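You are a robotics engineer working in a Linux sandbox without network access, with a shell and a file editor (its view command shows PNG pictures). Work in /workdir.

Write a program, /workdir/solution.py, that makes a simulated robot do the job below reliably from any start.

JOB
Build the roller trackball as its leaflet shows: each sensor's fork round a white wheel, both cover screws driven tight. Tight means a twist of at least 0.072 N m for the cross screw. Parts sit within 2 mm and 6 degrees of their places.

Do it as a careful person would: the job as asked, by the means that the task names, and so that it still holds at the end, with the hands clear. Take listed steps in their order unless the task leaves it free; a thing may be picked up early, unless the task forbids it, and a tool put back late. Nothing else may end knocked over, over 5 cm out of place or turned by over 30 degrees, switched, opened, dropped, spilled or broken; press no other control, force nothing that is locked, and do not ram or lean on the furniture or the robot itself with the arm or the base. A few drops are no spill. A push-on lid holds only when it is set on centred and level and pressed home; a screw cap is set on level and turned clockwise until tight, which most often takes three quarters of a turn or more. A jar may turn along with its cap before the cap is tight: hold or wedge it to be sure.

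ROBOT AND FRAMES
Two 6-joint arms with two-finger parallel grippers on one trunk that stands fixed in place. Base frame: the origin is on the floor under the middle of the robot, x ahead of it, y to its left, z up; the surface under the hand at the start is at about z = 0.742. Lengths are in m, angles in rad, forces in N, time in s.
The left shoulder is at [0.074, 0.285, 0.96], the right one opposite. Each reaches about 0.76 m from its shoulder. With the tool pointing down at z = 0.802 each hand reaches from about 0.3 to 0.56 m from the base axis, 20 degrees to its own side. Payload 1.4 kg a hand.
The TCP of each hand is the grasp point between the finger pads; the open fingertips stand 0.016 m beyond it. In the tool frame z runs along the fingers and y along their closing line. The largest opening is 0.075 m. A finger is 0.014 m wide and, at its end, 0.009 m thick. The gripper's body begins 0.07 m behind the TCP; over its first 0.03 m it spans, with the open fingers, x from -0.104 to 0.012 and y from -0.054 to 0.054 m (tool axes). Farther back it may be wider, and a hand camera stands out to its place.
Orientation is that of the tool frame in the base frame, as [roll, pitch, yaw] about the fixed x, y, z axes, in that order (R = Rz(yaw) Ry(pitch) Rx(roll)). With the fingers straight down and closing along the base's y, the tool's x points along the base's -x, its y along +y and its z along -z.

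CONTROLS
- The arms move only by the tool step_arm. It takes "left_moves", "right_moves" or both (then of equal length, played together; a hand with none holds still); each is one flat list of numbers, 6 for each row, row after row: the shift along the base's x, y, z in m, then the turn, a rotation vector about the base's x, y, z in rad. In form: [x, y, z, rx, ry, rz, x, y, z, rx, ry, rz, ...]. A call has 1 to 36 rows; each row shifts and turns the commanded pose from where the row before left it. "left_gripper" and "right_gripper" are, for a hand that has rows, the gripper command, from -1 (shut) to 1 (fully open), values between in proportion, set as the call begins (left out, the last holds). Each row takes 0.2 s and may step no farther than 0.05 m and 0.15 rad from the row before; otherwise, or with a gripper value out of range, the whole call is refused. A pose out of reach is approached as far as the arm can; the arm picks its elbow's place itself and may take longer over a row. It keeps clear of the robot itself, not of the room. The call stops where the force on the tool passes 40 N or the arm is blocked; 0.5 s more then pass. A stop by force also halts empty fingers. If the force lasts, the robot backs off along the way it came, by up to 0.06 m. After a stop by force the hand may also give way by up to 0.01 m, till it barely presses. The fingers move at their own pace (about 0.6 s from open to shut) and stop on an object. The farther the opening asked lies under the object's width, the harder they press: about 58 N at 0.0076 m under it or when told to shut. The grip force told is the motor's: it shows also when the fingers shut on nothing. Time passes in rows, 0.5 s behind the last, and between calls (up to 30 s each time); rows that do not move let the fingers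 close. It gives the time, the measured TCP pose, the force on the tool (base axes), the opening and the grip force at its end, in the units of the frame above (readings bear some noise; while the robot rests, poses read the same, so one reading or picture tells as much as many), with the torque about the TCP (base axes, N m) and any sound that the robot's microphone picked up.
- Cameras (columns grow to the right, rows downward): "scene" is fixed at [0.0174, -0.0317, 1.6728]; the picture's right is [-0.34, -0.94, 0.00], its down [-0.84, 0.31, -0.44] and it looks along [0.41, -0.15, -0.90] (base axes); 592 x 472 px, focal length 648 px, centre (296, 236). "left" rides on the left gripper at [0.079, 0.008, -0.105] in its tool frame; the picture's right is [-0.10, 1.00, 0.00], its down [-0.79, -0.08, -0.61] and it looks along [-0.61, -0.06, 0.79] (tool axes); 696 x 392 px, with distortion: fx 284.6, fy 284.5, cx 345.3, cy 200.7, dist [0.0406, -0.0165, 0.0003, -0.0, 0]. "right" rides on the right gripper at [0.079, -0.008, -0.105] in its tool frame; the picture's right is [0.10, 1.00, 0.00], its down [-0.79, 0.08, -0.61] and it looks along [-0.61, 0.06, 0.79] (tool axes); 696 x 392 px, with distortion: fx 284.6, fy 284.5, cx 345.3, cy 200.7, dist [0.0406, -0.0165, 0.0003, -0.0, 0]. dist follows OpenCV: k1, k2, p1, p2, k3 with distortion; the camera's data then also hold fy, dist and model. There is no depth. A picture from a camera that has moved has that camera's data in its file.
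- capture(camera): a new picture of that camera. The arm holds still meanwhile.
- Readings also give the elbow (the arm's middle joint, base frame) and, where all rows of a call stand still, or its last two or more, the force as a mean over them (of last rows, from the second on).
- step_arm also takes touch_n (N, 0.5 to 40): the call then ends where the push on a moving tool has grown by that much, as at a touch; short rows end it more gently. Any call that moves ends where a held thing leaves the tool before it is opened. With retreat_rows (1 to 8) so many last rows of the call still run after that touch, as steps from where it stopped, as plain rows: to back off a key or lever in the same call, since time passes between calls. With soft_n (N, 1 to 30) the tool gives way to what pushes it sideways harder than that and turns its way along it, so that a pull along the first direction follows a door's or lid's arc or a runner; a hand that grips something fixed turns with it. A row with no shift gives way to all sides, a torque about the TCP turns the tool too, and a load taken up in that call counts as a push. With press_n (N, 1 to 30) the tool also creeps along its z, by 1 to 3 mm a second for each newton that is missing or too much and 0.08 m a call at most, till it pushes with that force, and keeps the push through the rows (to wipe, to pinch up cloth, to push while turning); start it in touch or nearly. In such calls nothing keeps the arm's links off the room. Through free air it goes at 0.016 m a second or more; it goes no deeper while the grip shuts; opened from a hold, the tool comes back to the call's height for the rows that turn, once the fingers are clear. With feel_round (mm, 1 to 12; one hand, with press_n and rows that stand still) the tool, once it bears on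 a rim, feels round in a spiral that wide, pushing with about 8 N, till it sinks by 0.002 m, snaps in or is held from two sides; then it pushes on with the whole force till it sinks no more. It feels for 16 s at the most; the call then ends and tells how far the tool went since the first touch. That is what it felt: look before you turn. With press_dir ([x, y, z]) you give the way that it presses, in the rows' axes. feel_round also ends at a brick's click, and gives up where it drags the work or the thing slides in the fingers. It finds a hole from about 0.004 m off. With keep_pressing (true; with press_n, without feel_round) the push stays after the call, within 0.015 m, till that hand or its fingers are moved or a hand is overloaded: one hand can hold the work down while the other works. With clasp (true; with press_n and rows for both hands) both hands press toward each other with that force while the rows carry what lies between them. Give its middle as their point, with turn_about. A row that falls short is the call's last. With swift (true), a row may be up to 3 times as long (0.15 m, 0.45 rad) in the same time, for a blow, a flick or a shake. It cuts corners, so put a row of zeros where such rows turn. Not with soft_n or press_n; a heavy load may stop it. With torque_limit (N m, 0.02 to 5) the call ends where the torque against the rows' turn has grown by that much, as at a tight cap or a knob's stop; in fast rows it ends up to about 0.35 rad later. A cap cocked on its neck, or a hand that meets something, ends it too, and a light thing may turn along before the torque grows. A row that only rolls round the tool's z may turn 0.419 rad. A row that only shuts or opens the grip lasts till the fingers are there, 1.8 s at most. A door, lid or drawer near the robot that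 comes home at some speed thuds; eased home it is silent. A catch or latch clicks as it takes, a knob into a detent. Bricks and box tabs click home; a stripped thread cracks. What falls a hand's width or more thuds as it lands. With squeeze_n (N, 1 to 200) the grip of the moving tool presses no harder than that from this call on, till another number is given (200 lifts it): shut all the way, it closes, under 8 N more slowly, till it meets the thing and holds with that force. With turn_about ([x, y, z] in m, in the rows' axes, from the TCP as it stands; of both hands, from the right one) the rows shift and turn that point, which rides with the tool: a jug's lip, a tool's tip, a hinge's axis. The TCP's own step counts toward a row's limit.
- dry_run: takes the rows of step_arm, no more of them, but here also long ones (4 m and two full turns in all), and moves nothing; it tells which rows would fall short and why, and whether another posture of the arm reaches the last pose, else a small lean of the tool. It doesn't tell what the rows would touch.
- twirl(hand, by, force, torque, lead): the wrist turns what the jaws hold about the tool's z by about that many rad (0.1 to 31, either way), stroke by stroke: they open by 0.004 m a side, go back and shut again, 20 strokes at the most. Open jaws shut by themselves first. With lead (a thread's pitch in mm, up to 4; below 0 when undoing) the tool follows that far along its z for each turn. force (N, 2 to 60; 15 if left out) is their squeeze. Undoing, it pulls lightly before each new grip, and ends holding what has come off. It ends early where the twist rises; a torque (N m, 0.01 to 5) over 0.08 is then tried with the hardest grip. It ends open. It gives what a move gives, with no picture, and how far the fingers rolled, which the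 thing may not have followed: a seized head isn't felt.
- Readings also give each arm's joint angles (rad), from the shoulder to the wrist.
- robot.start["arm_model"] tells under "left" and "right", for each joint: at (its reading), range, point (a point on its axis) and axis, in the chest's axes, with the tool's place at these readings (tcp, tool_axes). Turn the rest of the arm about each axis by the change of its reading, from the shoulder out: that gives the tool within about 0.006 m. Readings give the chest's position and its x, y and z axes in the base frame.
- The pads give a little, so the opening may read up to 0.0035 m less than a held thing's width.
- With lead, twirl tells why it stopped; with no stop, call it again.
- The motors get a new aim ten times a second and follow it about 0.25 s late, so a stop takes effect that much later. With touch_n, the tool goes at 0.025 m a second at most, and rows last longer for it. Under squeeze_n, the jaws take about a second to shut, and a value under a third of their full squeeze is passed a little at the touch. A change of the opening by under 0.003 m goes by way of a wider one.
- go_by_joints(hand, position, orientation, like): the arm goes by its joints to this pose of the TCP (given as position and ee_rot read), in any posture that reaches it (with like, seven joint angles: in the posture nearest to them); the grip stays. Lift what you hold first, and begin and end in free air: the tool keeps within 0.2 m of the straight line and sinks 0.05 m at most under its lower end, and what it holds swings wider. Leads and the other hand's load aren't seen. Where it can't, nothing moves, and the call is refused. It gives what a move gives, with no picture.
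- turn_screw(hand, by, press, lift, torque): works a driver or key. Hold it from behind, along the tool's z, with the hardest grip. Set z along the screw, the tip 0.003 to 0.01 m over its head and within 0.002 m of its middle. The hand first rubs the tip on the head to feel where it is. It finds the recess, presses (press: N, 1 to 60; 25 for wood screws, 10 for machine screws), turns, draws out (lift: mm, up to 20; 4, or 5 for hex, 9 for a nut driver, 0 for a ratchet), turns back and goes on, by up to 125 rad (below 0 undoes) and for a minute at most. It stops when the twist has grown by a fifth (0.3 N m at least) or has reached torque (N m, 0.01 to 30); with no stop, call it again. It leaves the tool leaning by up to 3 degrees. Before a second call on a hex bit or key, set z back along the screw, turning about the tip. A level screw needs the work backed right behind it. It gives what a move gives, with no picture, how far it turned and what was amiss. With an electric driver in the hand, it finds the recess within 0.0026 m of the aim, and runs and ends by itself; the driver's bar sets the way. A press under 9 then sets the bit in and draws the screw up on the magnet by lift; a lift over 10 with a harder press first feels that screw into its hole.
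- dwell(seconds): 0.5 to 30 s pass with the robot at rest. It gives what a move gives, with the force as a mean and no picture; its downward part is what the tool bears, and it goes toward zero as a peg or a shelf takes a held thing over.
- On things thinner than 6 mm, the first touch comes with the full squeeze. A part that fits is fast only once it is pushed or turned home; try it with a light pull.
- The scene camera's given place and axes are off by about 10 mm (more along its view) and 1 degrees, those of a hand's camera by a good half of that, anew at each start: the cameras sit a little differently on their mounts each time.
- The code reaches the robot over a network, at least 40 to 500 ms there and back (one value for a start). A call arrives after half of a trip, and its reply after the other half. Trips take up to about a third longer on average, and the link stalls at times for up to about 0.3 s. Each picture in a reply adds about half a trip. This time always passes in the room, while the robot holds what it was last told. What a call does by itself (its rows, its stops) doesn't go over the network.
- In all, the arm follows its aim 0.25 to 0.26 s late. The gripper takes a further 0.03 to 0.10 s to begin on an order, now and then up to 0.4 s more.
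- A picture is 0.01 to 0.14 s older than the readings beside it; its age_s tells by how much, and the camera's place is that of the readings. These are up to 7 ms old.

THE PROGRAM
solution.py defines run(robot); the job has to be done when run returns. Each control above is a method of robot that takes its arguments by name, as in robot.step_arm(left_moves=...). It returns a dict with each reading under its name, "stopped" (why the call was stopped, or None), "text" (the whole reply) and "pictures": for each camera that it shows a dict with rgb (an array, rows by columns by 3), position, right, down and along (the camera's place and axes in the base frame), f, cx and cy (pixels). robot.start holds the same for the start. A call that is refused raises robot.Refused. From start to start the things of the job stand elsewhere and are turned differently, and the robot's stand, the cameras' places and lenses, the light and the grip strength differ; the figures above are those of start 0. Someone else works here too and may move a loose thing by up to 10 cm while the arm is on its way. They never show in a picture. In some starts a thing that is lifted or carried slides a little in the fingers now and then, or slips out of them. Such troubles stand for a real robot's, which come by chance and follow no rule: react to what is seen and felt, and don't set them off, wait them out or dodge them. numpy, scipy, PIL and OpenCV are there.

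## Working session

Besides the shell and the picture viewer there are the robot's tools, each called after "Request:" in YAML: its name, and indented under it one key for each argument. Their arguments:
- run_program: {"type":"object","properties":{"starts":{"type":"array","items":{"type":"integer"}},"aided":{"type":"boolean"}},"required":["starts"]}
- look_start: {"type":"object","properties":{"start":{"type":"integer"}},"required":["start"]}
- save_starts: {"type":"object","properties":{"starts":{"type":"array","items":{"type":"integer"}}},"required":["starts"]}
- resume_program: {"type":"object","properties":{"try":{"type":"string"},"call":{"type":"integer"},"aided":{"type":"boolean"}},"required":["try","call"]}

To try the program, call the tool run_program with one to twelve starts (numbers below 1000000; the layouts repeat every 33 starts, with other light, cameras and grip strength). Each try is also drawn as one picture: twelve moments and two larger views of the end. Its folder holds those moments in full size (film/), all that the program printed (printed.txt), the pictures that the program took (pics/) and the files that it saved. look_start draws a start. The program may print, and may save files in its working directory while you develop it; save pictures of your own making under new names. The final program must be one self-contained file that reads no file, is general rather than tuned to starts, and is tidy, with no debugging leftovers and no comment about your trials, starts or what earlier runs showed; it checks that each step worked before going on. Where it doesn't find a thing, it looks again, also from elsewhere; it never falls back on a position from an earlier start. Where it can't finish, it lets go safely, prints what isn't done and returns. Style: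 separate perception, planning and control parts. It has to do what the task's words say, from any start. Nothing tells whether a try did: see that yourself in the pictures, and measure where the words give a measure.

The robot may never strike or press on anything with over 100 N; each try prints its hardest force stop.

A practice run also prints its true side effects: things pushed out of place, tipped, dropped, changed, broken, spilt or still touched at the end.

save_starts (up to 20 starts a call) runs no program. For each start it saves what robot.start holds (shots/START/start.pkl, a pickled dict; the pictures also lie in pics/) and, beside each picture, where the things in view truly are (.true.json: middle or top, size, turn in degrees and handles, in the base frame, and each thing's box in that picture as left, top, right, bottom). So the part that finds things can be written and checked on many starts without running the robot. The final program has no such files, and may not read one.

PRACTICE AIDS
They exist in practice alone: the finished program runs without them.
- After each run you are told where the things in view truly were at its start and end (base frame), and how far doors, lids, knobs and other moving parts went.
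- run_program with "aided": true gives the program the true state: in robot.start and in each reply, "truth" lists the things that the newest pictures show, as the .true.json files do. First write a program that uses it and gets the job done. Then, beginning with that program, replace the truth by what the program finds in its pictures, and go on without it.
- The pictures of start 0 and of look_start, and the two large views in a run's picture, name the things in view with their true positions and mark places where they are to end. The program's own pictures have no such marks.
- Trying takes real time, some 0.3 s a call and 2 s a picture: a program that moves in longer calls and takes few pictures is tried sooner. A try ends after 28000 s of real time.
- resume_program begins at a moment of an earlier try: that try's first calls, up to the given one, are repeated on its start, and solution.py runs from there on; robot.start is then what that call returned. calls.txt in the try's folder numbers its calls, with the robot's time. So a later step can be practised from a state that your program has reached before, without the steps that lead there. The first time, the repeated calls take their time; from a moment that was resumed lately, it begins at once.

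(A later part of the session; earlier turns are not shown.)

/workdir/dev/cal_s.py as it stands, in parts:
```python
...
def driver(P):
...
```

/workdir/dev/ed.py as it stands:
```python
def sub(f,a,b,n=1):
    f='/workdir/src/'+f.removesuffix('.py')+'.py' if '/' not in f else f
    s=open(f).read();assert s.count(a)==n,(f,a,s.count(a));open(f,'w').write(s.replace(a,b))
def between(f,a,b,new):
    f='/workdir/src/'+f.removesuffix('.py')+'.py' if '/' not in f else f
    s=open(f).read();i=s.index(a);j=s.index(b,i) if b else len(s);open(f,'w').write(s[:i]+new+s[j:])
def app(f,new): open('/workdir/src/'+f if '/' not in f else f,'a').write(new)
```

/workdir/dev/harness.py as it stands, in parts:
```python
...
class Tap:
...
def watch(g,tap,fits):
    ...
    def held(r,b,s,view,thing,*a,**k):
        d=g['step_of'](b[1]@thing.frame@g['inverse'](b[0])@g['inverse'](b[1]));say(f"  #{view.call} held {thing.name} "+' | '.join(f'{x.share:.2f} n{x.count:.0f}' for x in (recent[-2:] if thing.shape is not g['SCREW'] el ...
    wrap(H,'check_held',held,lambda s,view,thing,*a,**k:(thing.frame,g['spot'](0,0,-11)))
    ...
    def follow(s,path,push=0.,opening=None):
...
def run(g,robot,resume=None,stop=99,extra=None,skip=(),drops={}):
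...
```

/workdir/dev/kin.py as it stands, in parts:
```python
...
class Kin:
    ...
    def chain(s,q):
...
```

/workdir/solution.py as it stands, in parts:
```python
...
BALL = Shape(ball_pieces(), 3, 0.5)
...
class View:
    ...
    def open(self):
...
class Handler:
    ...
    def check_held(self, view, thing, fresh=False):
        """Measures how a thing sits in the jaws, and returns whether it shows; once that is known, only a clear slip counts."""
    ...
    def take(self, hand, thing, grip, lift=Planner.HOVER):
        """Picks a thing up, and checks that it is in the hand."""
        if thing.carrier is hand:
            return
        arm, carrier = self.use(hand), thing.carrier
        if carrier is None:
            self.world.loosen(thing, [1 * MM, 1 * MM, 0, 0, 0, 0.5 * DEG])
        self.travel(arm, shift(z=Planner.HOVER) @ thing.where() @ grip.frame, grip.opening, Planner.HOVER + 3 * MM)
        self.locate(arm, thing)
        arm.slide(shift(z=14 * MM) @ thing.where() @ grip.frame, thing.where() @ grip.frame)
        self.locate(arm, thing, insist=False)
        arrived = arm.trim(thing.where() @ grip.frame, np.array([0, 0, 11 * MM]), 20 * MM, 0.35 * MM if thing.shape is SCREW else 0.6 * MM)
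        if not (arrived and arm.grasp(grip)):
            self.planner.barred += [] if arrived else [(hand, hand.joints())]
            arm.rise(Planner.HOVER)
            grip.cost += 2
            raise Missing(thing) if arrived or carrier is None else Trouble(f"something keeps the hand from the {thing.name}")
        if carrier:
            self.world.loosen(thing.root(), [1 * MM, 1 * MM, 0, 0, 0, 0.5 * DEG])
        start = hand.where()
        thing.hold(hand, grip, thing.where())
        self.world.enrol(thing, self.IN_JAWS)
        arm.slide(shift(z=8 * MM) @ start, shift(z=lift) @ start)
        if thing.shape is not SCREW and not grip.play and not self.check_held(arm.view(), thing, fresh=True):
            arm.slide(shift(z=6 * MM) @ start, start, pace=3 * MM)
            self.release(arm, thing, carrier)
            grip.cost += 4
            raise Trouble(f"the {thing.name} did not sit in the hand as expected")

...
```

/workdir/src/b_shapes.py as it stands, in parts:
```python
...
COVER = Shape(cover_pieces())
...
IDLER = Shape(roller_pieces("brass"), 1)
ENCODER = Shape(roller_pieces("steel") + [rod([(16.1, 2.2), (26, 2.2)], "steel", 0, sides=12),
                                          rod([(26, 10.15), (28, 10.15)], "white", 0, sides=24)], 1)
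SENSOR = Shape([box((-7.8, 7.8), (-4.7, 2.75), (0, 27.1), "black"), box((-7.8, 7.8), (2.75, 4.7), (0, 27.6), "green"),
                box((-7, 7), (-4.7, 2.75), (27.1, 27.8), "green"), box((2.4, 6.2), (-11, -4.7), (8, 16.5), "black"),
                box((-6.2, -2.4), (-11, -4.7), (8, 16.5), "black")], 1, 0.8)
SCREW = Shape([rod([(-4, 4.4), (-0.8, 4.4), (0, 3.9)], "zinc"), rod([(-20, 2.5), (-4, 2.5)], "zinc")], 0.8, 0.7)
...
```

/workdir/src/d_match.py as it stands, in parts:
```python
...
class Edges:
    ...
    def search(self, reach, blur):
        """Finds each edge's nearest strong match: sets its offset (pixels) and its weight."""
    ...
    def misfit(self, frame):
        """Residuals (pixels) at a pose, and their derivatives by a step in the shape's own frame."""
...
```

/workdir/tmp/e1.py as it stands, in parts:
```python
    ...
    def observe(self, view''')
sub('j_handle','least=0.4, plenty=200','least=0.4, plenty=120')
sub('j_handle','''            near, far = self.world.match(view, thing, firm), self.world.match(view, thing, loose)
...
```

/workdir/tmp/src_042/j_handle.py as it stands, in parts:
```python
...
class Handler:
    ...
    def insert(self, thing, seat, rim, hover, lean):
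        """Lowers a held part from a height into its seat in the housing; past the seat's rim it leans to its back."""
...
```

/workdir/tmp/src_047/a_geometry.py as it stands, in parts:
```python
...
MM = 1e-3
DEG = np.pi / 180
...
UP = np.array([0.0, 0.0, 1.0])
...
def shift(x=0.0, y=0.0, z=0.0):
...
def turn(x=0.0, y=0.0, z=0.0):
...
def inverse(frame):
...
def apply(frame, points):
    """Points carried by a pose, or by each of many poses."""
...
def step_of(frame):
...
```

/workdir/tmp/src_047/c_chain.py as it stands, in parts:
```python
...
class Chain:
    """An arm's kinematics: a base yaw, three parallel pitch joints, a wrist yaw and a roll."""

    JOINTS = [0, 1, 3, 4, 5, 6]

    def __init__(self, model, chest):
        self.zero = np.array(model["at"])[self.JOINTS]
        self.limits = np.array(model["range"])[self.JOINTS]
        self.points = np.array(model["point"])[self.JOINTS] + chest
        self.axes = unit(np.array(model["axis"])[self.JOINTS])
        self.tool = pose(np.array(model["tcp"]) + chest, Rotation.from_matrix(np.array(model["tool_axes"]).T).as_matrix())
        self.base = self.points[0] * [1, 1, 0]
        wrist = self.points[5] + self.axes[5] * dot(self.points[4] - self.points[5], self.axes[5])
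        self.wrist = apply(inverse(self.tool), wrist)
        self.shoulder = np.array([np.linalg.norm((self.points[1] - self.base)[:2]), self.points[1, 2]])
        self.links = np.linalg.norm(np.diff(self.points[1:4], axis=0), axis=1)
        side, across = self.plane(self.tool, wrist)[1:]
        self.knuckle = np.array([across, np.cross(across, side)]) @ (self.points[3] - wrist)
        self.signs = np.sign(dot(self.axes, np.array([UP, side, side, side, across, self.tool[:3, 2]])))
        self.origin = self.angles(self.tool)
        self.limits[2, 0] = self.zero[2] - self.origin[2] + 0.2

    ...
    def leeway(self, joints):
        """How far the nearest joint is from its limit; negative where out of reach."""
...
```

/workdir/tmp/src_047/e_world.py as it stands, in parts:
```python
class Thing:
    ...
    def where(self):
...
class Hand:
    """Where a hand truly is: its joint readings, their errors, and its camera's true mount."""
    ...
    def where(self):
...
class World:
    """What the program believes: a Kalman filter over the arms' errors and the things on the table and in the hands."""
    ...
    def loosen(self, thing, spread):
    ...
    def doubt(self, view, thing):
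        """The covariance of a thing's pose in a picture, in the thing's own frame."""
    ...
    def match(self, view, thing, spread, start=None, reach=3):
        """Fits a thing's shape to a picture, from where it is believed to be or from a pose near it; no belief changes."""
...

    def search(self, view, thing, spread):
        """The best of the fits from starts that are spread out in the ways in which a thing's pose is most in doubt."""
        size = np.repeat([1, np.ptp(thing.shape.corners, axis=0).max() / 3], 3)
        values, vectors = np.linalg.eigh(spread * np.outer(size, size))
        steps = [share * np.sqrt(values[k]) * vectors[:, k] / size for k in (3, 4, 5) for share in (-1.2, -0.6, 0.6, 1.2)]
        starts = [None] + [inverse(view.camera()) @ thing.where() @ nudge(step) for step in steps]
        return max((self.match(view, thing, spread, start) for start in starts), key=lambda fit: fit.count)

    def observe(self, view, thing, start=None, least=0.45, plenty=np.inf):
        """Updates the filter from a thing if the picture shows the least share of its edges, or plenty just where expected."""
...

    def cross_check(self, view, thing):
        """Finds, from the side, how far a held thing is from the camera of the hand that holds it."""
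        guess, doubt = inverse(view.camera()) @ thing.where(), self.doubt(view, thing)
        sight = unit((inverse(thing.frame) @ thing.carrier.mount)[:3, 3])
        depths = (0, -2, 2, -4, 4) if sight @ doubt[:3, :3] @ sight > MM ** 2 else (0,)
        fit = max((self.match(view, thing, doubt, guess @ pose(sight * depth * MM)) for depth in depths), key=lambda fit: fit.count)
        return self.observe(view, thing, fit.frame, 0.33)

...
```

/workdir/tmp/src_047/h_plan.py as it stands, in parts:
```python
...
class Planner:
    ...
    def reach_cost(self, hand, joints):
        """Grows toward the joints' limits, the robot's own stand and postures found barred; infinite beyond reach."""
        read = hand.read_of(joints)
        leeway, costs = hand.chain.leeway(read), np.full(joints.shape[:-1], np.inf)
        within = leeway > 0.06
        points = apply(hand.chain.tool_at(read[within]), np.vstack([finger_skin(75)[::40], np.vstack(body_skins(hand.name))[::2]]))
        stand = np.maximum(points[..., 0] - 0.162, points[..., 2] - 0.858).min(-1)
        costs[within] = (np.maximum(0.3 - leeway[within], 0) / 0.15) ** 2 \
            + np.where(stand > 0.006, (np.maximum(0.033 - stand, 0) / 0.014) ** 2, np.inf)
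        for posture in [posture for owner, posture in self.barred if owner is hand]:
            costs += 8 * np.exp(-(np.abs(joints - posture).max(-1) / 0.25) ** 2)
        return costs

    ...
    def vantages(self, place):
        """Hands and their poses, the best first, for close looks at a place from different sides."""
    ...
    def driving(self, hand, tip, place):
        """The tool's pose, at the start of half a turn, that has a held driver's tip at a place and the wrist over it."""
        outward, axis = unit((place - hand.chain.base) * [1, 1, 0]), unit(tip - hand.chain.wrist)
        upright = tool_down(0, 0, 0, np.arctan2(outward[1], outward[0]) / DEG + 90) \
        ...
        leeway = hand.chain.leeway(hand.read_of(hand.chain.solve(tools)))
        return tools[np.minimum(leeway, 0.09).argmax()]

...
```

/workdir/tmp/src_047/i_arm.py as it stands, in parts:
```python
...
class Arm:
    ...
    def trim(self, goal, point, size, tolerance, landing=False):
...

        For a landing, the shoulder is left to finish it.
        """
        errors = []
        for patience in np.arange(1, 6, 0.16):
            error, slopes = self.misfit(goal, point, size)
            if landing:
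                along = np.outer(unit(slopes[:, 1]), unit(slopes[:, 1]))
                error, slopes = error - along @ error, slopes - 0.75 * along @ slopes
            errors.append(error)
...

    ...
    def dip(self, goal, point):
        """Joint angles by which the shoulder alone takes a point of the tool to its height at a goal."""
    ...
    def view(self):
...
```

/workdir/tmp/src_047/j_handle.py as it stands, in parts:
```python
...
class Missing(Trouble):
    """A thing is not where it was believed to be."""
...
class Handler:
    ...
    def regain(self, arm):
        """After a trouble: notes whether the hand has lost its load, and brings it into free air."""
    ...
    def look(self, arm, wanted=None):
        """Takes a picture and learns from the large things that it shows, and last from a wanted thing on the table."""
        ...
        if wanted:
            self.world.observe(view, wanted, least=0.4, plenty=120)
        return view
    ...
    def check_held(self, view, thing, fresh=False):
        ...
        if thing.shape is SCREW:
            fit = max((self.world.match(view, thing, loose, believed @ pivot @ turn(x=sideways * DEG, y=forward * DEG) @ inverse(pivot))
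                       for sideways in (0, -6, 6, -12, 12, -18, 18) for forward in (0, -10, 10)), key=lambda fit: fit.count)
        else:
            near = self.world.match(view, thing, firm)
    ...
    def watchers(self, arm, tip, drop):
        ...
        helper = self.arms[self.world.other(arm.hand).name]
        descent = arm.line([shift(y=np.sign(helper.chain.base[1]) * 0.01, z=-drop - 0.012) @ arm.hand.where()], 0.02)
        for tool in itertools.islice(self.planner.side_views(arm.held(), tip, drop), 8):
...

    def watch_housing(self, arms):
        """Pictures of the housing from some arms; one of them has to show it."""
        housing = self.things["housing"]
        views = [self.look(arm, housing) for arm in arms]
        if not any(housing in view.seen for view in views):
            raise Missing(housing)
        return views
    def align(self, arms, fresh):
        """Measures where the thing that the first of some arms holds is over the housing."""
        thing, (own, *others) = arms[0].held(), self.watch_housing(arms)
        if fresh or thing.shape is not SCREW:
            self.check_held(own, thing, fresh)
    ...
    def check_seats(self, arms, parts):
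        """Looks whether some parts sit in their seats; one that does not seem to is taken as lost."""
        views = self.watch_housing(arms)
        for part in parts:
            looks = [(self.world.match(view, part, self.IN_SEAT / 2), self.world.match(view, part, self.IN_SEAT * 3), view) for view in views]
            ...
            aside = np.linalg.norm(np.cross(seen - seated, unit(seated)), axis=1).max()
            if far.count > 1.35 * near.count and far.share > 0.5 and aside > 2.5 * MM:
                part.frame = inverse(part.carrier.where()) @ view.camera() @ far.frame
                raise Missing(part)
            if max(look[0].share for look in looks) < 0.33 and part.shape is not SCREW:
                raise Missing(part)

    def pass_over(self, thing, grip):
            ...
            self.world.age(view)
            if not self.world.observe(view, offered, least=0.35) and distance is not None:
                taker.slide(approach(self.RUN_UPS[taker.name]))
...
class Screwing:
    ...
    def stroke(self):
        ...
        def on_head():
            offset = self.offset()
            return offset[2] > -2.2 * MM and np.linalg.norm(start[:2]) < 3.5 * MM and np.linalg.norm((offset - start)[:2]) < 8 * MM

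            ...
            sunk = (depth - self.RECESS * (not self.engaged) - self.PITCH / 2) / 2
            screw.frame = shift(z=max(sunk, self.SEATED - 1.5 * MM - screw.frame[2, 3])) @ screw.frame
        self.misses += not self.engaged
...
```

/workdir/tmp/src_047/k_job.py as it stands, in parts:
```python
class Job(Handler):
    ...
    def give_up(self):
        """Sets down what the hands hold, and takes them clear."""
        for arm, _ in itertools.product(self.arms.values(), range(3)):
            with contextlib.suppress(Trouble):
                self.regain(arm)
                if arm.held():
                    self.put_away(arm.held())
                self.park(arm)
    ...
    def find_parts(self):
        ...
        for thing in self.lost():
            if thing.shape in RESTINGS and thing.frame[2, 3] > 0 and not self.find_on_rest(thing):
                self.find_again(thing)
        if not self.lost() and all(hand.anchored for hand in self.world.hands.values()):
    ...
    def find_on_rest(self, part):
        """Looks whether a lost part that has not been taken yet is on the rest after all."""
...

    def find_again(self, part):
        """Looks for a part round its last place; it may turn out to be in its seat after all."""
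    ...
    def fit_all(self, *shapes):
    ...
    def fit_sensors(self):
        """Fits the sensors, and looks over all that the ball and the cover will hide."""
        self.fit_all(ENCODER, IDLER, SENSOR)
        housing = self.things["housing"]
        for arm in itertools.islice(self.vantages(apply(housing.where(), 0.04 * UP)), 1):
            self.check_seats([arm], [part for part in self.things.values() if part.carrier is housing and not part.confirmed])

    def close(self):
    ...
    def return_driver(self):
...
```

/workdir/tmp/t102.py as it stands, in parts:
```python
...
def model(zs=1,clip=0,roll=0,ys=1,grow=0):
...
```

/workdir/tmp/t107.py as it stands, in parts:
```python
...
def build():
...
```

```bash
cd /workdir; python - <<'E'
import sys;sys.path.insert(0,'dev')
from ed import *
# joint limits
sub('c_chain','self.limits = np.array(model["range"])[self.JOINTS]','self.limits = np.array(model["range"])[self.JOINTS] + [self.MARGIN, -self.MARGIN]')
sub('c_chain','    JOINTS = [0, 1, 3, 4, 5, 6]\n','    JOINTS = [0, 1, 3, 4, 5, 6]\n    MARGIN = 0.036  # the robot stops this far short of the ends of a joint\'s range\n')
sub('c_chain','self.zero[2] - self.origin[2] + 0.2','self.zero[2] - self.origin[2] + 0.2 + self.MARGIN')
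sub('h_plan','within = leeway > 0.06','within = leeway > 0.03')
sub('h_plan','np.maximum(0.3 - leeway[within], 0)','np.maximum(0.265 - leeway[within], 0)')
sub('h_plan','np.minimum(leeway, 0.09).argmax()','np.minimum(leeway, 0.06).argmax()')
# wide search
sub('e_world','''    def search(self, view, thing, spread):''','''    def search(self, view, thing, spread, reach=3):''')
sub('e_world','''return max((self.match(view, thing, spread, start) for start in starts), key=lambda fit: fit.count)

    def observe''','''return max((self.match(view, thing, spread, start, reach) for start in starts), key=lambda fit: fit.count)

    def observe''')
sub('e_world','''    def cross_check(self''','''    def seek(self, view, thing):
        """Observes a thing that has to be in the picture; where it shows poorly, the arm may be farther off than was thought."""
        near, known = self.match(view, thing, self.doubt(view, thing)), self.covariance.copy()
        if near.share < 0.4 and near.count > 100:
            self.loosen(view.hand, np.r_[np.zeros(12), 3 * Hand.PASSING])
            far = self.search(view, thing, self.doubt(view, thing), reach=8)
            if far.count > 1.5 * near.count and self.observe(view, thing, far.frame, least=0.4):
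                return
            self.covariance = known
        self.observe(view, thing, near.frame, least=0.4, plenty=120)

    def cross_check(self''')
sub('j_handle','self.world.observe(view, wanted, least=0.4, plenty=120)','self.world.seek(view, wanted)')
# seats
sub('j_handle','''if far.count > 1.35 * near.count and far.share > 0.5 and aside > 2.5 * MM:''','''if far.count > 1.35 * near.count and far.share > max(0.5, 1.2 * near.share) and aside > 2.5 * MM:''')
sub('j_handle','''            if max(look[0].share for look in looks) < 0.33 and part.shape is not SCREW:
                raise Missing(part)
''','''            shown = max(look[0].share for look in looks)
            if shown < 0.33 and part.shape is not SCREW:
                raise Missing(part)
            part.confirmed = shown > 0.56 and sum(look[0].count - 0.78 * look[1].count for look in looks) > 0
''')
sub('k_job','''        """Fits the sensors, and looks over all that the ball and the cover will hide."""
        self.fit_all(ENCODER, IDLER, SENSOR)
        housing = self.things["housing"]
        for arm in itertools.islice(self.vantages(apply(housing.where(), 0.04 * UP)), 1):
            self.check_seats([arm], [part for part in self.things.values() if part.carrier is housing and not part.confirmed])
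''','''        """Fits the sensors, and looks again at what has not shown clearly in its seat, before the ball and the cover hide it."""
        self.fit_all(ENCODER, IDLER, SENSOR)
        housing = self.things["housing"]
        doubtful = [part for part in self.things.values() if part.carrier is housing and not part.confirmed]
        for arm in itertools.islice(self.vantages(apply(housing.where(), 0.04 * UP)), bool(doubtful)):
            self.check_seats([arm], doubtful)
''')
# watch_housing
sub('j_handle','''    def watch_housing(self, arms):
        """Pictures of the housing from some arms; one of them has to show it."""
        housing = self.things["housing"]
        views = [self.look(arm, housing) for arm in arms]
        if not any(housing in view.seen for view in views):
''','''    def watch_housing(self, arms, hidden=False):
        """Pictures of the housing from some arms; one of them has to show it, unless the cover hides it."""
        housing = self.things["housing"]
        views = [self.look(arm, housing) for arm in arms]
        if not hidden and not any(housing in view.seen for view in views):
''')
sub('j_handle','''        thing, (own, *others) = arms[0].held(), self.watch_housing(arms)
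''','''        thing = arms[0].held()
        own, *others = self.watch_housing(arms, hidden=thing.shape is COVER and not fresh)
''')
sub('j_handle','''        views = self.watch_housing(arms)
        for part in parts:''','''        views = self.watch_housing(arms, hidden=parts[0].shape is COVER)
        for part in parts:''')
# handover
sub('j_handle','''            if not self.world.observe(view, offered, least=0.35) and distance is not None:''','''            fit = self.world.search(view, offered, self.world.doubt(view, offered), reach=8)
            if not self.world.observe(view, offered, fit.frame, least=0.35) and distance is not None:''')
# screwing
sub('j_handle','offset[2] > -2.2 * MM','offset[2] > -4.2 * MM')
sub('j_handle','self.SEATED - 1.5 * MM','self.SEATED - 3 * MM')
sub('j_handle','''            fit = max((self.world.match(view, thing, loose, believed @ pivot @ turn(x=sideways * DEG, y=forward * DEG) @ inverse(pivot))
                       for sideways in (0, -6, 6, -12, 12, -18, 18) for forward in (0, -10, 10)), key=lambda fit: fit.count)
''','''            fits = [self.world.match(view, thing, loose, believed @ pivot @ turn(x=sideways * DEG, y=forward * DEG) @ inverse(pivot))
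                    for sideways in (0, -6, 6, -12, 12) for forward in (0, -10, 10)]
            fit = max(fits, key=lambda fit: fit.count - (np.linalg.norm(step_of(inverse(believed) @ fit.frame)[3:]) / (5 * DEG)) ** 2)
''')
sub('j_handle','np.sign(helper.chain.base[1]) * 0.01,','np.sign(helper.chain.base[1]) * 0.018,')
sub('i_arm','''        for patience in np.arange(1, 6, 0.16):
            error, slopes = self.misfit(goal, point, size)
''','''        for patience in np.arange(1, 6, 0.16):
            if landing and self.misfit(goal, point, size)[0][2] < -12 * MM:
                self.follow(self.dip(shift(z=5 * MM) @ goal, point))
            error, slopes = self.misfit(goal, point, size)
''')
sub('k_job','''        for arm, _ in itertools.product(self.arms.values(), range(3)):
            with contextlib.suppress(Trouble):
                self.regain(arm)
                if arm.held():
''','''        for count, arm in itertools.product(range(3), self.arms.values()):
            with contextlib.suppress(Trouble):
                self.regain(arm)
                if arm.held() is self.things["screwdriver"] and not count:
                    self.return_driver()
                if arm.held():
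''')
E
sed -i 's/max(recent\[-21:\],key=lambda f:f.count)/max(recent[-15:],key=lambda f:f.count)/' dev/harness.py
cat src/g_survey.py
```

```text
def levelled(frame, lying=np.eye(4)):
    """The nearest pose at which a thing lies on the table in a given way."""
    frame = frame @ inverse(lying)
    return flat(*frame[:2, 3], yaw_of(frame)) @ lying


def resting_of(thing):
    """Of the ways in which a thing can lie, the one nearest to how it is turned."""
    lyings = [lying for lying, _ in RESTINGS.get(thing.shape, [(LYING_DRIVER if thing.shape is DRIVER else np.eye(4), 0)])]
    return max(lyings, key=lambda lying: lying[2, :3] @ thing.where()[2, :3]) if thing.shape is SENSOR else lyings[0]


def footprint(thing, margin):
    """The chart's cells under a thing, and within a margin round it."""
    outline = np.int32(CHART.cells(apply(thing.where(), thing.shape.corners)))[::-1].T.copy()
    return cv2.dilate(cv2.fillConvexPoly(np.zeros(CHART.size, np.uint8), cv2.convexHull(outline), 1), CHART.disc(margin)) > 0


def large_patches(mask, area):
    _, labels, stats, _ = cv2.connectedComponentsWithStats(np.uint8(mask))
    return (labels > 0) & (stats[labels, cv2.CC_STAT_AREA] * CHART.cell ** 2 > area)


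class Survey:
    """Finds the things of the job in views from high up, and charts whatever else is in the way."""

    PROPOSED = np.diag(np.square([5 * MM, 5 * MM, 1 * MM, 0.2 * DEG, 0.5 * DEG, 4 * DEG]))
    LEVEL = np.array([2 * MM, 2 * MM, 2 * MM, 2 * DEG, 2 * DEG, 5 * DEG])
    LEANING = np.array([4 * MM, 4 * MM, 5 * MM, 10 * DEG, 10 * DEG, 5 * DEG])

    def __init__(self, world):
        self.world, self.views = world, []
        self.heights, self.margins = np.zeros(CHART.size), np.ones(CHART.size)
        self.bare = np.zeros(CHART.size, bool)
        self.wall = -0.44

    def landmarks(self):
        """The large things that lie on the table, or should."""
        return [thing for thing in self.world.things.values() if thing.carrier is None and thing.shape in LARGE]

    def take_in(self, views):
        """Works through a new set of views."""
        self.views = views
        groups = {hand: list(own) for hand, own in itertools.groupby(views, lambda view: view.hand)}
        for hand, own in groups.items():
            if hand.mount_spread is None:
                hand.gain = white_balance(own)
                for view in own:
                    view.picture.rebalance(hand.gain)
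                    hand.calibrate(view.picture)
                    del view.open
        unseen = set(self.landmarks())
        for (least, things), (hand, own) in itertools.product(((0.62, self.landmarks()), (0.47, unseen)), groups.items()):
            if not hand.anchored:
                self.orient(own)
            for view in own if things or not hand.anchored else ():
                self.world.age(view)
                unseen -= {thing for thing in list(things if hand.anchored else self.landmarks()) if self.sight(view, thing, least)}
        for thing in set(self.landmarks()) - unseen:
            thing.lost = False
            if thing.shape is COVER:
                self.find_holes(thing, views)

    def orient(self, views):
        """Takes, as a first guess at an arm's errors, those that make its pictures agree best in colour with the things found."""
        hand, things = views[0].hand, [thing for thing in self.landmarks() if thing in self.world.slots]
        chance, mean, spread = np.random.default_rng(0), hand.errors[:6].copy(), np.diag(Hand.LASTING ** 2)
        for _ in range(10 if things else 0):
            tries = chance.multivariate_normal(mean, spread, 500)
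            merits = -0.01 * np.sum((tries / Hand.LASTING) ** 2, axis=1)
            for view in views:
                moves = view.camera() @ np.linalg.inv(hand.chain.tool_at(view.read + tries) @ hand.mount)
                merits += sum(agreement(view, thing.shape, moves @ thing.where()) for thing in things)
            best = tries[np.argsort(-merits)[:50]]
            mean, spread = best.mean(0), 1.5 * np.cov(best.T)
        hand.errors[:6] = mean

    def find_holes(self, cover, views):
        """Turns the believed cover by a right angle if the views are darker where its holes would then be."""
        around = np.array(list(itertools.product(np.arange(-3, 3.1) * MM, np.arange(-3, 3.1) * MM, [0])))

        def shade(angle):
            holes = apply(cover.where() @ turn(z=angle), np.c_[SCREW_HOLES, (23.1, 23.1)] * MM)
            shades = [view.picture.sample(view.picture.project(apply(inverse(view.camera()), hole + around * scale))[None]).mean(-1)
                      for view in views for hole in holes[view.shows(holes)] for scale in (1, 3)]
            return np.median([near.min() / np.median(wide) for near, wide in zip(shades[::2], shades[1::2])] or [0.7])

        if shade(np.pi / 2) < shade(0):
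            self.world.turn_over(cover, np.pi / 2)

    def sight(self, view, thing, least):
        """Looks for a large thing where it is believed to be, then all over the picture."""
        world, known = self.world, thing in self.world.slots
        if known:
            doubt = world.doubt(view, thing)
            if view.shows(apply(thing.where(), thing.shape.points)).mean() < 0.3 and not thing.lost:
                return False
            if np.diag(doubt)[:2].max() < (9 * MM) ** 2 and world.observe(view, thing, least=least - 0.08):
                return True
        lying = LYING_DRIVER if thing.shape is DRIVER else np.eye(4)
        trials = [Thing(thing.name, thing.shape, frame) for frame in propose_large(view, thing.shape, lying)]
        fits = [world.match(view, trial, world.doubt(view, trial) + self.PROPOSED) for trial in trials]
        if not fits:
            return False
        fit, trial = max(zip(fits, trials), key=lambda entry: entry[0].share * np.sqrt(entry[0].count))
        for _ in range(2):
            if 0.3 < fit.share < 0.7:
                fit = max(fit, world.match(view, trial, world.doubt(view, trial) + 2 * self.PROPOSED, fit.frame, 5), key=lambda fit: fit.count)
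        if fit.share < least or fit.count < 130:
            return False
        frame = view.camera() @ fit.frame
        if known and thing.shape is COVER and abs(wrap(yaw_of(frame) - yaw_of(thing.frame))) > 0.8:
            frame = frame @ turn(z=np.pi / 2 * np.round((yaw_of(thing.frame) - yaw_of(frame)) / (np.pi / 2)))
        step = step_of(inverse(thing.frame) @ frame) if known else None
        if not known or step @ np.linalg.solve(doubt + self.PROPOSED, step) > 25:
            thing.frame = levelled(frame, lying)
            world.set_down(thing, 0.05)
        return world.observe(view, thing, inverse(view.camera()) @ frame, least - 0.08) is not None

    def unexplained(self, view, tint=None):
        """A picture's classes of colour, without the pixels in which known things (or their pieces of a tint) show."""
        return np.where(silhouette(view.picture, self.world.bodies(view), 4, tint), np.uint8(UNSEEN), view.tints)

    def blobs(self, tint, height, areas):
        """Places where the views agree on a blob of one colour that no known thing explains, the surest first."""
        sightings, charts = [], []
        for view in self.views:
            tints = self.unexplained(view, tint)
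            sightings += propose_small(view, tints, tint, height, areas)
            charts.append(chart_of(view, tints, height))
        ranked = []
        while sightings:
            gaps = np.linalg.norm(np.array(sightings)[:, None] - sightings, axis=2)
            gaps = gaps[(gaps < 12 * MM).sum(1).argmax()]
            place = np.median(np.array(sightings)[gaps < 12 * MM], 0)
            open_views = sum(chart[CHART.cells(place)] != UNSEEN for chart in charts)
            ranked.append(((gaps < 12 * MM).sum() / (open_views + 1.5), place))
            sightings = [sighting for sighting, gap in zip(sightings, gaps) if gap > 20 * MM]
        return [place for merit, place in sorted(ranked, key=lambda entry: -entry[0]) if merit > 0.12]

    def recognise(self, views, thing, place, hints):
        """Finds a part near a place in the newest of some close views; returns whether it is not yet sure how it lies."""
        (merit, level, fit), *rivals = self.identify(views, thing, place, hints)
        view, frame = views[-1], views[-1].camera() @ fit.frame
        if merit < 0.74:
            thing.lost = True
            return False
        confirmed = not thing.lost and are_alike(thing.shape, frame, thing.frame)
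        if not confirmed:
            thing.frame = levelled(frame, RESTINGS[thing.shape][0][0]) if level else frame
            self.world.set_down(thing, level=level)
        self.world.observe(view, thing, pose(fit.frame[:3, 3], (inverse(view.camera()) @ thing.frame)[:3, :3]) if confirmed else fit.frame, 0.3)
        return not (confirmed or level or thing.shape is BALL) or any(
            rival > merit - 0.12 and not are_alike(thing.shape, other.frame, fit.frame) for rival, _, other in rivals)

    def identify(self, views, thing, place, hints):
        """The likeliest poses of a part near a place, the best first: merit, whether it lies as usual, and fit in the last view."""
        world, shape, cameras = self.world, thing.shape, np.array([view.camera() for view in views])
        charts = [np.where(silhouette(view.picture, [body for body in world.bodies(view, thing) if body[0] not in LARGE], 1),
                           np.uint8(UNSEEN), view.tints) for view in views]

        def sketch_at(frames, reach):
            """The mean likeness near a pose for each view, and the poses at which it is found."""
            scores, frames = zip(*(likeness(view, tints, shape, inverse(camera) @ frame, reach)
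                                   for view, tints, camera, frame in zip(views, charts, cameras, frames)))
            return np.mean(scores), cameras @ frames

        def best_of(tries):
            return max((sketch_at(frames, 4) for frames in tries), key=lambda entry: entry[0])[1]

        def set_on(floor, frames):
            """The poses moved along their lines of sight until the part's lowest point is at a height."""
            corners = apply(frames, shape.corners)
            sights = corners.mean(1) - cameras[:, :3, 3]
            return np.array([pose(sight * (floor - lowest) / sight[2]) for sight, lowest in zip(sights, corners[..., 2].min(1))]) @ frames

        floor, trials = world.floor_for(thing, place), []
        sketches = [(index > 0, *sketch_at([flat(*place[:2], yaw * DEG, floor) @ lying] * len(views), 70))
                    for index, (lying, yaws) in enumerate(RESTINGS[shape]) for yaw in range(0, yaws, 10)]
        for rare, _, frames in sorted(sketches, key=lambda entry: 0.06 * entry[0] - entry[1]):
            if len(trials) < 7 and all(np.linalg.norm(gap_between(trial[2][0], frames[0])[3:]) > 0.25 for trial in trials):
                floor = world.floor_for(thing, apply(frames[-1], shape.corners).mean(0))
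                level = not rare and floor < TABLE + MM
                frames = best_of(set_on(floor + height * MM, frames) for height in ((0,) if level else (0, -5, 5, 10)))
                trials.append((rare, level, best_of(frames @ turn(*frames[0, 2, :3] * yaw * DEG) for yaw in (0, -2, 2, -4, 4))))
        found = []
        for rare, level, frames in trials + [(False, False, [hint] * len(views)) for hint in hints]:
            merits, fits = zip(*(self.judge(view, tints, Thing(thing.name, shape, frame), level)
                                 for view, tints, frame in zip(views, charts, frames)))
            middles = apply(cameras @ np.array([fit.frame for fit in fits]), shape.corners).mean(1)
            discord = np.clip(np.linalg.norm(middles[0] - middles[-1]) / (80 * MM) - 0.1, 0, 0.2)
            found.append((np.mean(merits) - 0.06 * rare - discord, level, fits[-1]))
        return sorted(found, key=lambda entry: -entry[0])

    def judge(self, view, tints, trial, level):
        """The merit, by colours and edges, of the best fit near a part's pose; and that fit."""
        spread = self.world.doubt(view, trial) + in_own_axes(trial.frame, self.LEVEL if level else self.LEANING)
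        fits = [self.world.match(view, trial, spread, inverse(view.camera()) @ trial.frame, reach) for reach in (0, 3)]
        return max(((min(likeness(view, tints, trial.shape, fit.frame)[0] + 0.3 * min(fit.share, 1.1), 0.3 + 1.2 * fit.share), fit)
                    for fit in fits), key=lambda entry: entry[0])

    def chart(self):
        """Charts the bare table, how high the things may be that hide the rest of it, and the wall at its right end."""
        bare, busy = np.zeros(CHART.size, bool), np.zeros(CHART.size, bool)
        for view in self.views:
            chart = chart_of(view, self.unexplained(view), 0)
            bare |= cv2.morphologyEx(np.uint8(chart == BARE), cv2.MORPH_OPEN, CHART.disc(9 * MM)) > 0
            busy |= chart > BARE
        for thing in [thing for thing in self.world.present() if thing.carrier is None]:
            bare |= footprint(thing, 12 * MM)
        far = CHART.places(np.indices(CHART.size).transpose(1, 2, 0))[..., 0] > 0.62
        bare &= ~far | large_patches(bare, 0.01)
        hidden = np.uint8((busy | far) & ~bare & (np.cumsum(bare, 0) > 8))
        solid = cv2.morphologyEx(hidden, cv2.MORPH_OPEN, CHART.disc(12 * MM))
        signs = large_patches(solid & far, 0.02)
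        for row in range(len(signs) - 2, 0, -1):
            signs[row] |= signs[row + 1] & (solid[row] > 0)
        # The tall signs at the back lean away; anything else may have upright sides and sharp corners.
        boxes = cv2.dilate(solid & ~signs, CHART.disc(6 * MM)) & hidden
        self.margins = cv2.distanceTransform(1 - boxes, cv2.DIST_L2, 5) * CHART.cell
        depth = np.maximum(cv2.distanceTransform(solid | boxes, cv2.DIST_L2, 5), np.cumsum(signs, 0)) * CHART.cell
        self.heights = np.minimum(np.maximum(np.minimum(6 * depth, 0.04), 2.75 * depth), 0.27)
        middle = bare[slice(*CHART.cells([(0.3, 0), (0.5, 0)])[0])]
        self.bare, self.wall = bare, CHART.places((0, np.median(middle.argmax(1))))[1]
```

```bash
cd /workdir; python - <<'E'
import sys;sys.path.insert(0,'dev')
from ed import *
sub('k_job','''and not self.find_on_rest(thing):
                self.find_again(thing)''','''and not (self.find_on_rest(thing) or self.find_in_seat(thing)):
                self.find_again(thing)''')
sub('k_job','''    def find_again(self, part):''','''    def find_in_seat(self, part):
        """Looks from elsewhere whether a part that did not seem to be in its seat shows clearly there."""
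        housing, last = self.things["housing"], part.frame
        if part.seat is None or housing.lost:
            return False
        for arm in itertools.islice(self.vantages((housing.where() @ part.seat)[:3, 3]), 2):
            part.carrier, part.frame, part.lost, part.confirmed = housing, part.seat, False, False
            with contextlib.suppress(Missing):
                self.check_seats([arm], [part])
            if part.confirmed:
                return True
            part.carrier, part.frame, part.lost = None, last, True
        return False

    def find_again(self, part):''')
E
grep -E "ball" runs/047_start171/trace.txt | sed -n 1,40p | cut -c1-150; echo; grep -E "ball" runs/047_start172/trace.txt | sed -n 1,30p| cut -c1-150; grep -h "held ball" runs/046_*/trace.txt | cut -c1-100 | head -40
```

```text
  #36 identify [530.5 -58.9 772. ] ball x1 1.20 - e1.05 [527.2 -61.0 773.7 -0.8 -8.0 -6.3]
  #36 obs ball ok 1.05 n38 [0.1 0.0 -0.0 -0.4 -0.7 0.5]
== 5 set the ball in (call 312, t 630, real 1505)
  take ball right tool z [0.15, -0.03, -0.99] x [0.62, -0.78, 0.12]
  #315 obs ball ok 0.61 n21 [-2.9 0.5 -0.4 -0.7 1.1 0.3]
  #317 obs ball FAIL 0.31 n11 [-0.7 0.3 0.0 0.3 0.2 -0.0]
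  #322 held ball 0.38 n13 | 0.38 n13
!! #325 set the ball in: the ball did not sit in the hand as expected
  take ball right tool z [0.31, 0.14, -0.94] x [-0.85, -0.39, -0.34]
  #328 obs ball ok 0.72 n26 [0.5 2.2 6.4 0.3 -0.4 0.1]
  #330 obs ball ok 0.60 n22 [-0.8 1.2 2.4 -0.0 -0.0 0.1]
  #338 held ball 0.59 n22 | 0.92 n35 -> [1.7 -0.1 -2.9 -0.2 -1.2 -0.2]
  #343 held ball 0.47 n18 | 0.67 n24 -> [1.0 -0.0 -1.7 -0.0 -2.0 -0.0]
  #344 obs ball ok 1.25 n27 [1.2 0.7 -0.9 0.3 -0.4 -0.0]
  #344 SIDE ball ok in tool [-1.1 0.0 1.3 -0.0 -0.5 0.0] vs housing [1.2 0.7 -0.9 0.3 -0.4 -0.0]
  #346 held ball 0.47 n18 | 0.48 n16
  #347 obs ball ok 0.89 n15 [0.0 -0.2 0.2 0.0 -0.1 0.1]
  #347 SIDE ball ok in tool [0.0 -0.0 -0.1 -0.0 -0.1 -0.1] vs housing [-0.0 -0.1 0.1 0.0 -0.1 0.1]
  release ball at [0.2 -0.4 37.5 -0.2 -0.2 15.0]
  seats ball: 0.68 n23 | 0.71 n26 | 0.78 n23 | 0.78 n22

  #36 identify [575.4 -30.9 772. ] ball x1 1.19 - e1.34 [575.4 -29.7 773.6 -3.8 -0.5 -3.3]
  #36 obs ball ok 1.45 n51 [0.0 0.0 -0.1 -0.4 -2.2 0.4]
== 5 set the ball in (call 573, t 1217, real 2495)
  take ball right tool z [0.48, 0.16, -0.86] x [-0.75, -0.44, -0.5]
  #576 obs ball ok 1.15 n42 [0.0 -0.1 0.2 0.8 0.5 0.1]
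  #578 obs ball ok 1.21 n47 [-0.4 -0.4 0.4 -0.2 0.4 0.0]
!! #583 set the ball in: the ball is not where it was expected
  #586 identify [571.8 -26.2 762. ] ball x1 1.18 - e1.50 [572.6 -26.5 773.7 2.3 -6.8 6.3] | 1.18 - e1.54 [573.0 -26.5 773.6 -3.6 2.1 -3.2]
  #586 obs ball ok 1.48 n55 [-0.0 0.0 0.0 0.2 0.2 -0.3]
  take ball right tool z [0.3, 0.5, -0.81] x [-0.29, -0.77, -0.57]
  #589 obs ball ok 1.21 n43 [-1.1 0.5 0.8 0.3 0.8 -0.2]
  #591 obs ball ok 1.31 n50 [-0.3 -0.3 0.4 -0.1 0.5 -0.1]
  #594 held ball 1.42 n54 | 1.36 n52 -> [0.3 -0.0 -0.5 0.0 0.0 0.0]
  #600 held ball 1.46 n56 | 1.46 n56 -> [0.5 0.0 -0.3 0.0 -0.0 0.0]
  #601 obs ball ok 0.99 n30 [0.2 0.1 -0.3 0.1 0.0 0.1]
  #601 SIDE ball ok in tool [-0.1 0.0 0.2 -0.1 -0.1 -0.0] vs housing [0.1 0.2 -0.1 0.1 0.0 0.1]
  #603 held ball 1.42 n52 | 1.34 n51
  #604 obs ball ok 1.15 n29 [-0.5 -0.7 0.5 0.5 -0.4 -0.0]
  #604 SIDE ball ok in tool [0.3 -0.0 -0.5 0.1 -0.7 -0.0] vs housing [-0.4 -0.7 0.4 0.6 -0.4 -0.0]
  release ball at [0.1 -0.0 37.3 -0.4 -0.5 -150.3]
  seats ball: 1.04 n38 | 1.06 n38 | 1.51 n53 | 1.54 n52
  #232 held ball 0.55 n19 | 0.83 n29 -> [1.3 0.1 -1.9 0.1 -1.4 -0.0]
  #237 held ball 1.09 n36 | 0.88 n31 -> [0.2 -0.1 -0.2 -0.1 -0.0 0.0]
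  #240 held ball 1.14 n38 | 1.13 n38
  #265 held ball 1.10 n40 | 1.04 n35 -> [0.4 0.1 -0.7 0.0 0.0 -0.0]
  #270 held ball 1.01 n36 | 1.05 n36 -> [0.4 -0.0 -0.4 -0.0 -0.0 -0.0]
  #273 held ball 1.17 n40 | 1.13 n40
  #297 held ball 1.25 n44 | 1.23 n45 -> [0.1 0.1 -1.1 0.0 -0.1 -0.0]
  #302 held ball 1.32 n49 | 1.25 n47 -> [0.5 0.1 -0.6 0.0 -0.1 -0.0]
  #305 held ball 1.36 n51 | 1.36 n51
  #241 held ball 0.84 n30 | 0.85 n33 -> [-2.1 0.0 -0.8 0.0 0.1 -0.0]
  #246 held ball 0.88 n32 | 0.86 n33 -> [0.6 -0.0 -0.3 0.0 -0.0 -0.0]
  #249 held ball 1.11 n40 | 1.17 n42
  #279 held ball 0.78 n27 | 0.89 n28 -> [-0.0 -0.1 -0.7 -0.0 -0.0 -0.0]
  #284 held ball 1.04 n36 | 1.21 n42 -> [0.1 0.1 -0.5 0.1 0.1 0.0]
  #287 held ball 1.04 n36 | 0.84 n29
  #273 held ball 1.01 n35 | 1.07 n37 -> [0.4 -0.1 -0.3 -0.0 -0.0 0.0]
  #278 held ball 0.71 n25 | 0.56 n20 -> [0.4 -0.0 -0.2 0.0 -0.0 -0.0]
  #281 held ball 0.72 n25 | 0.73 n25
  #234 held ball 0.62 n22 | 0.78 n27 -> [1.4 0.1 0.6 0.0 -0.1 -0.0]
  #239 held ball 0.43 n15 | 0.96 n34 -> [2.1 -0.0 -4.6 -0.1 -2.5 -0.0]
  #242 held ball 0.79 n28 | 0.84 n29
  #239 held ball 0.38 n14 | 0.74 n27 -> [1.2 0.1 -3.4 0.1 -1.1 0.1]
  #244 held ball 0.54 n19 | 0.63 n21 -> [0.0 -0.0 0.2 0.0 -0.0 -0.0]
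  #247 held ball 0.45 n16 | 0.61 n22 -> [1.8 -0.0 -0.0 0.2 1.1 -0.1]
  #266 held ball 0.97 n36 | 1.00 n39 -> [-0.2 0.1 -0.6 0.0 -0.0 -0.0]
  #271 held ball 0.77 n29 | 0.84 n31 -> [0.4 0.1 0.2 0.0 -0.0 -0.0]
  #274 held ball 1.12 n42 | 1.03 n38 -> [-0.5 0.0 -0.7 0.0 0.1 0.0]
  #314 held ball 1.15 n41 | 1.16 n41 -> [0.5 -0.1 -0.2 -0.0 0.0 0.0]
  #319 held ball 1.21 n44 | 1.20 n45 -> [0.3 0.1 -0.7 0.0 -0.0 -0.0]
  #322 held ball 0.90 n33 | 0.88 n33
  #345 held ball 0.87 n31 | 1.10 n38 -> [0.5 -0.0 -0.6 0.0 -0.1 0.0]
  #350 held ball 1.05 n37 | 1.08 n40 -> [0.2 0.0 -0.6 0.0 -0.1 -0.0]
  #353 held ball 1.20 n41 | 1.12 n40
```

```bash
cd /workdir; python - <<'E'
import sys;sys.path.insert(0,'dev')
from ed import *
sub('j_handle','''and not self.check_held(arm.view(), thing, fresh=True):''','''and not self.check_held(arm.view(), thing, fresh=True) and thing.shape is not BALL:''')
E
cat > dev/build.sh <<'E'
#!/bin/bash
# usage: dev/build.sh 'dict(resume=...,stop=...)'   (no argument: dev build from the start; the harness is inlined)
cd /workdir; cat src/[a-y]_*.py > solution.py
python - "${1:-dict()}" >> solution.py <<'P'
import sys
print("\n\n# ---- development only ----\nimport types as _types\n_harness = _types.ModuleType('harness')")
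print("exec(%r, _harness.__dict__)" % open('/workdir/dev/harness.py').read())
print("def run(robot):\n    _harness.run(globals(), robot, **%s)" % sys.argv[1])
P
python -m py_compile solution.py && python -m pyflakes solution.py 2>/dev/null | grep -v "import" | head
E
dev/build.sh; (python dev/mock.py 9 > tmp/o1.txt 2>&1 & python dev/mock.py 047_start169 > tmp/o2.txt 2>&1; wait); tail -4 tmp/o1.txt tmp/o2.txt | cut -c1-250; python tmp/t72.py 2>&1 | tail -8 | cut -c1-200
```

```text
124 39:1.04/0.96 y1 | 42:1.15/0.95 y-0 | 480:1.00/0.75 y0 2.5s
128 39:1.18/0.78 y-1 | 42:1.17/0.75 y-1 2.5s
100 enc 0.88/0.58 [ 7.21  0.11 -5.85 -0.4  -2.46 -0.57] 2.0s | idl 0.96/0.67 [ 4.    0.09 -3.83 -0.92 -1.52 -0.45] 1.6s
105 enc 0.95/0.57 [ 4.6   0.45 -3.99 -0.25 -2.34 -1.19] 2.0s | idl 1.05/0.74 [  0.6    0.46  -0.57  -0.05  -1.81 179.5 ] 1.6s
118 enc 0.98/0.50 [ 2.78 -0.31 -2.61 -0.03 -1.72 -1.  ] 2.2s | idl 0.99/0.57 [ 2.94 -0.03 -2.97  2.45 -1.73 -0.05] 1.8s
120 enc 0.92/0.64 [ 4.54 -0.51 -4.09  1.69 -2.58 -0.22] 2.2s | idl 1.03/0.71 [ 5.89  1.55 -5.3  -0.84 -2.71 -0.26] 1.7s
124 enc 0.93/0.45 [ 5.22  0.01 -5.55 -0.88 -4.03  0.9 ] 2.3s | idl 1.02/0.70 [  5.69   1.08  -5.41  -4.27   4.82 178.88] 1.8s
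128 enc 1.01/0.54 [ 4.11  0.52 -4.1  -1.42 -2.41  0.48] 2.2s | idl 1.05/0.68 [ 1.36  0.42 -1.36 -1.62 -0.66 -0.04] 1.7s
tail: option used in invalid context -- 4
```

```bash
cd /workdir; tail -n 4 tmp/o1.txt | cut -c1-250; tail -n 4 tmp/o2.txt | cut -c1-250
cp -r src tmp/src_048
```

```text
9 | (0.37,-0.14,120) calls 255 rows 2484 stand -7 cpu 66 | r:hou r:enc r:enc r:idl r:sen r:sen r:bal r:cov r:scr r:scr l:scr
047_start169 | (0.38,-0.09,4) calls 240 rows 2308 stand 2 cpu 60 | l:enc l:enc r:idl r:sen SOLO r:sen r:bal r:cov SOLO r:scr r:scr l:scr
```

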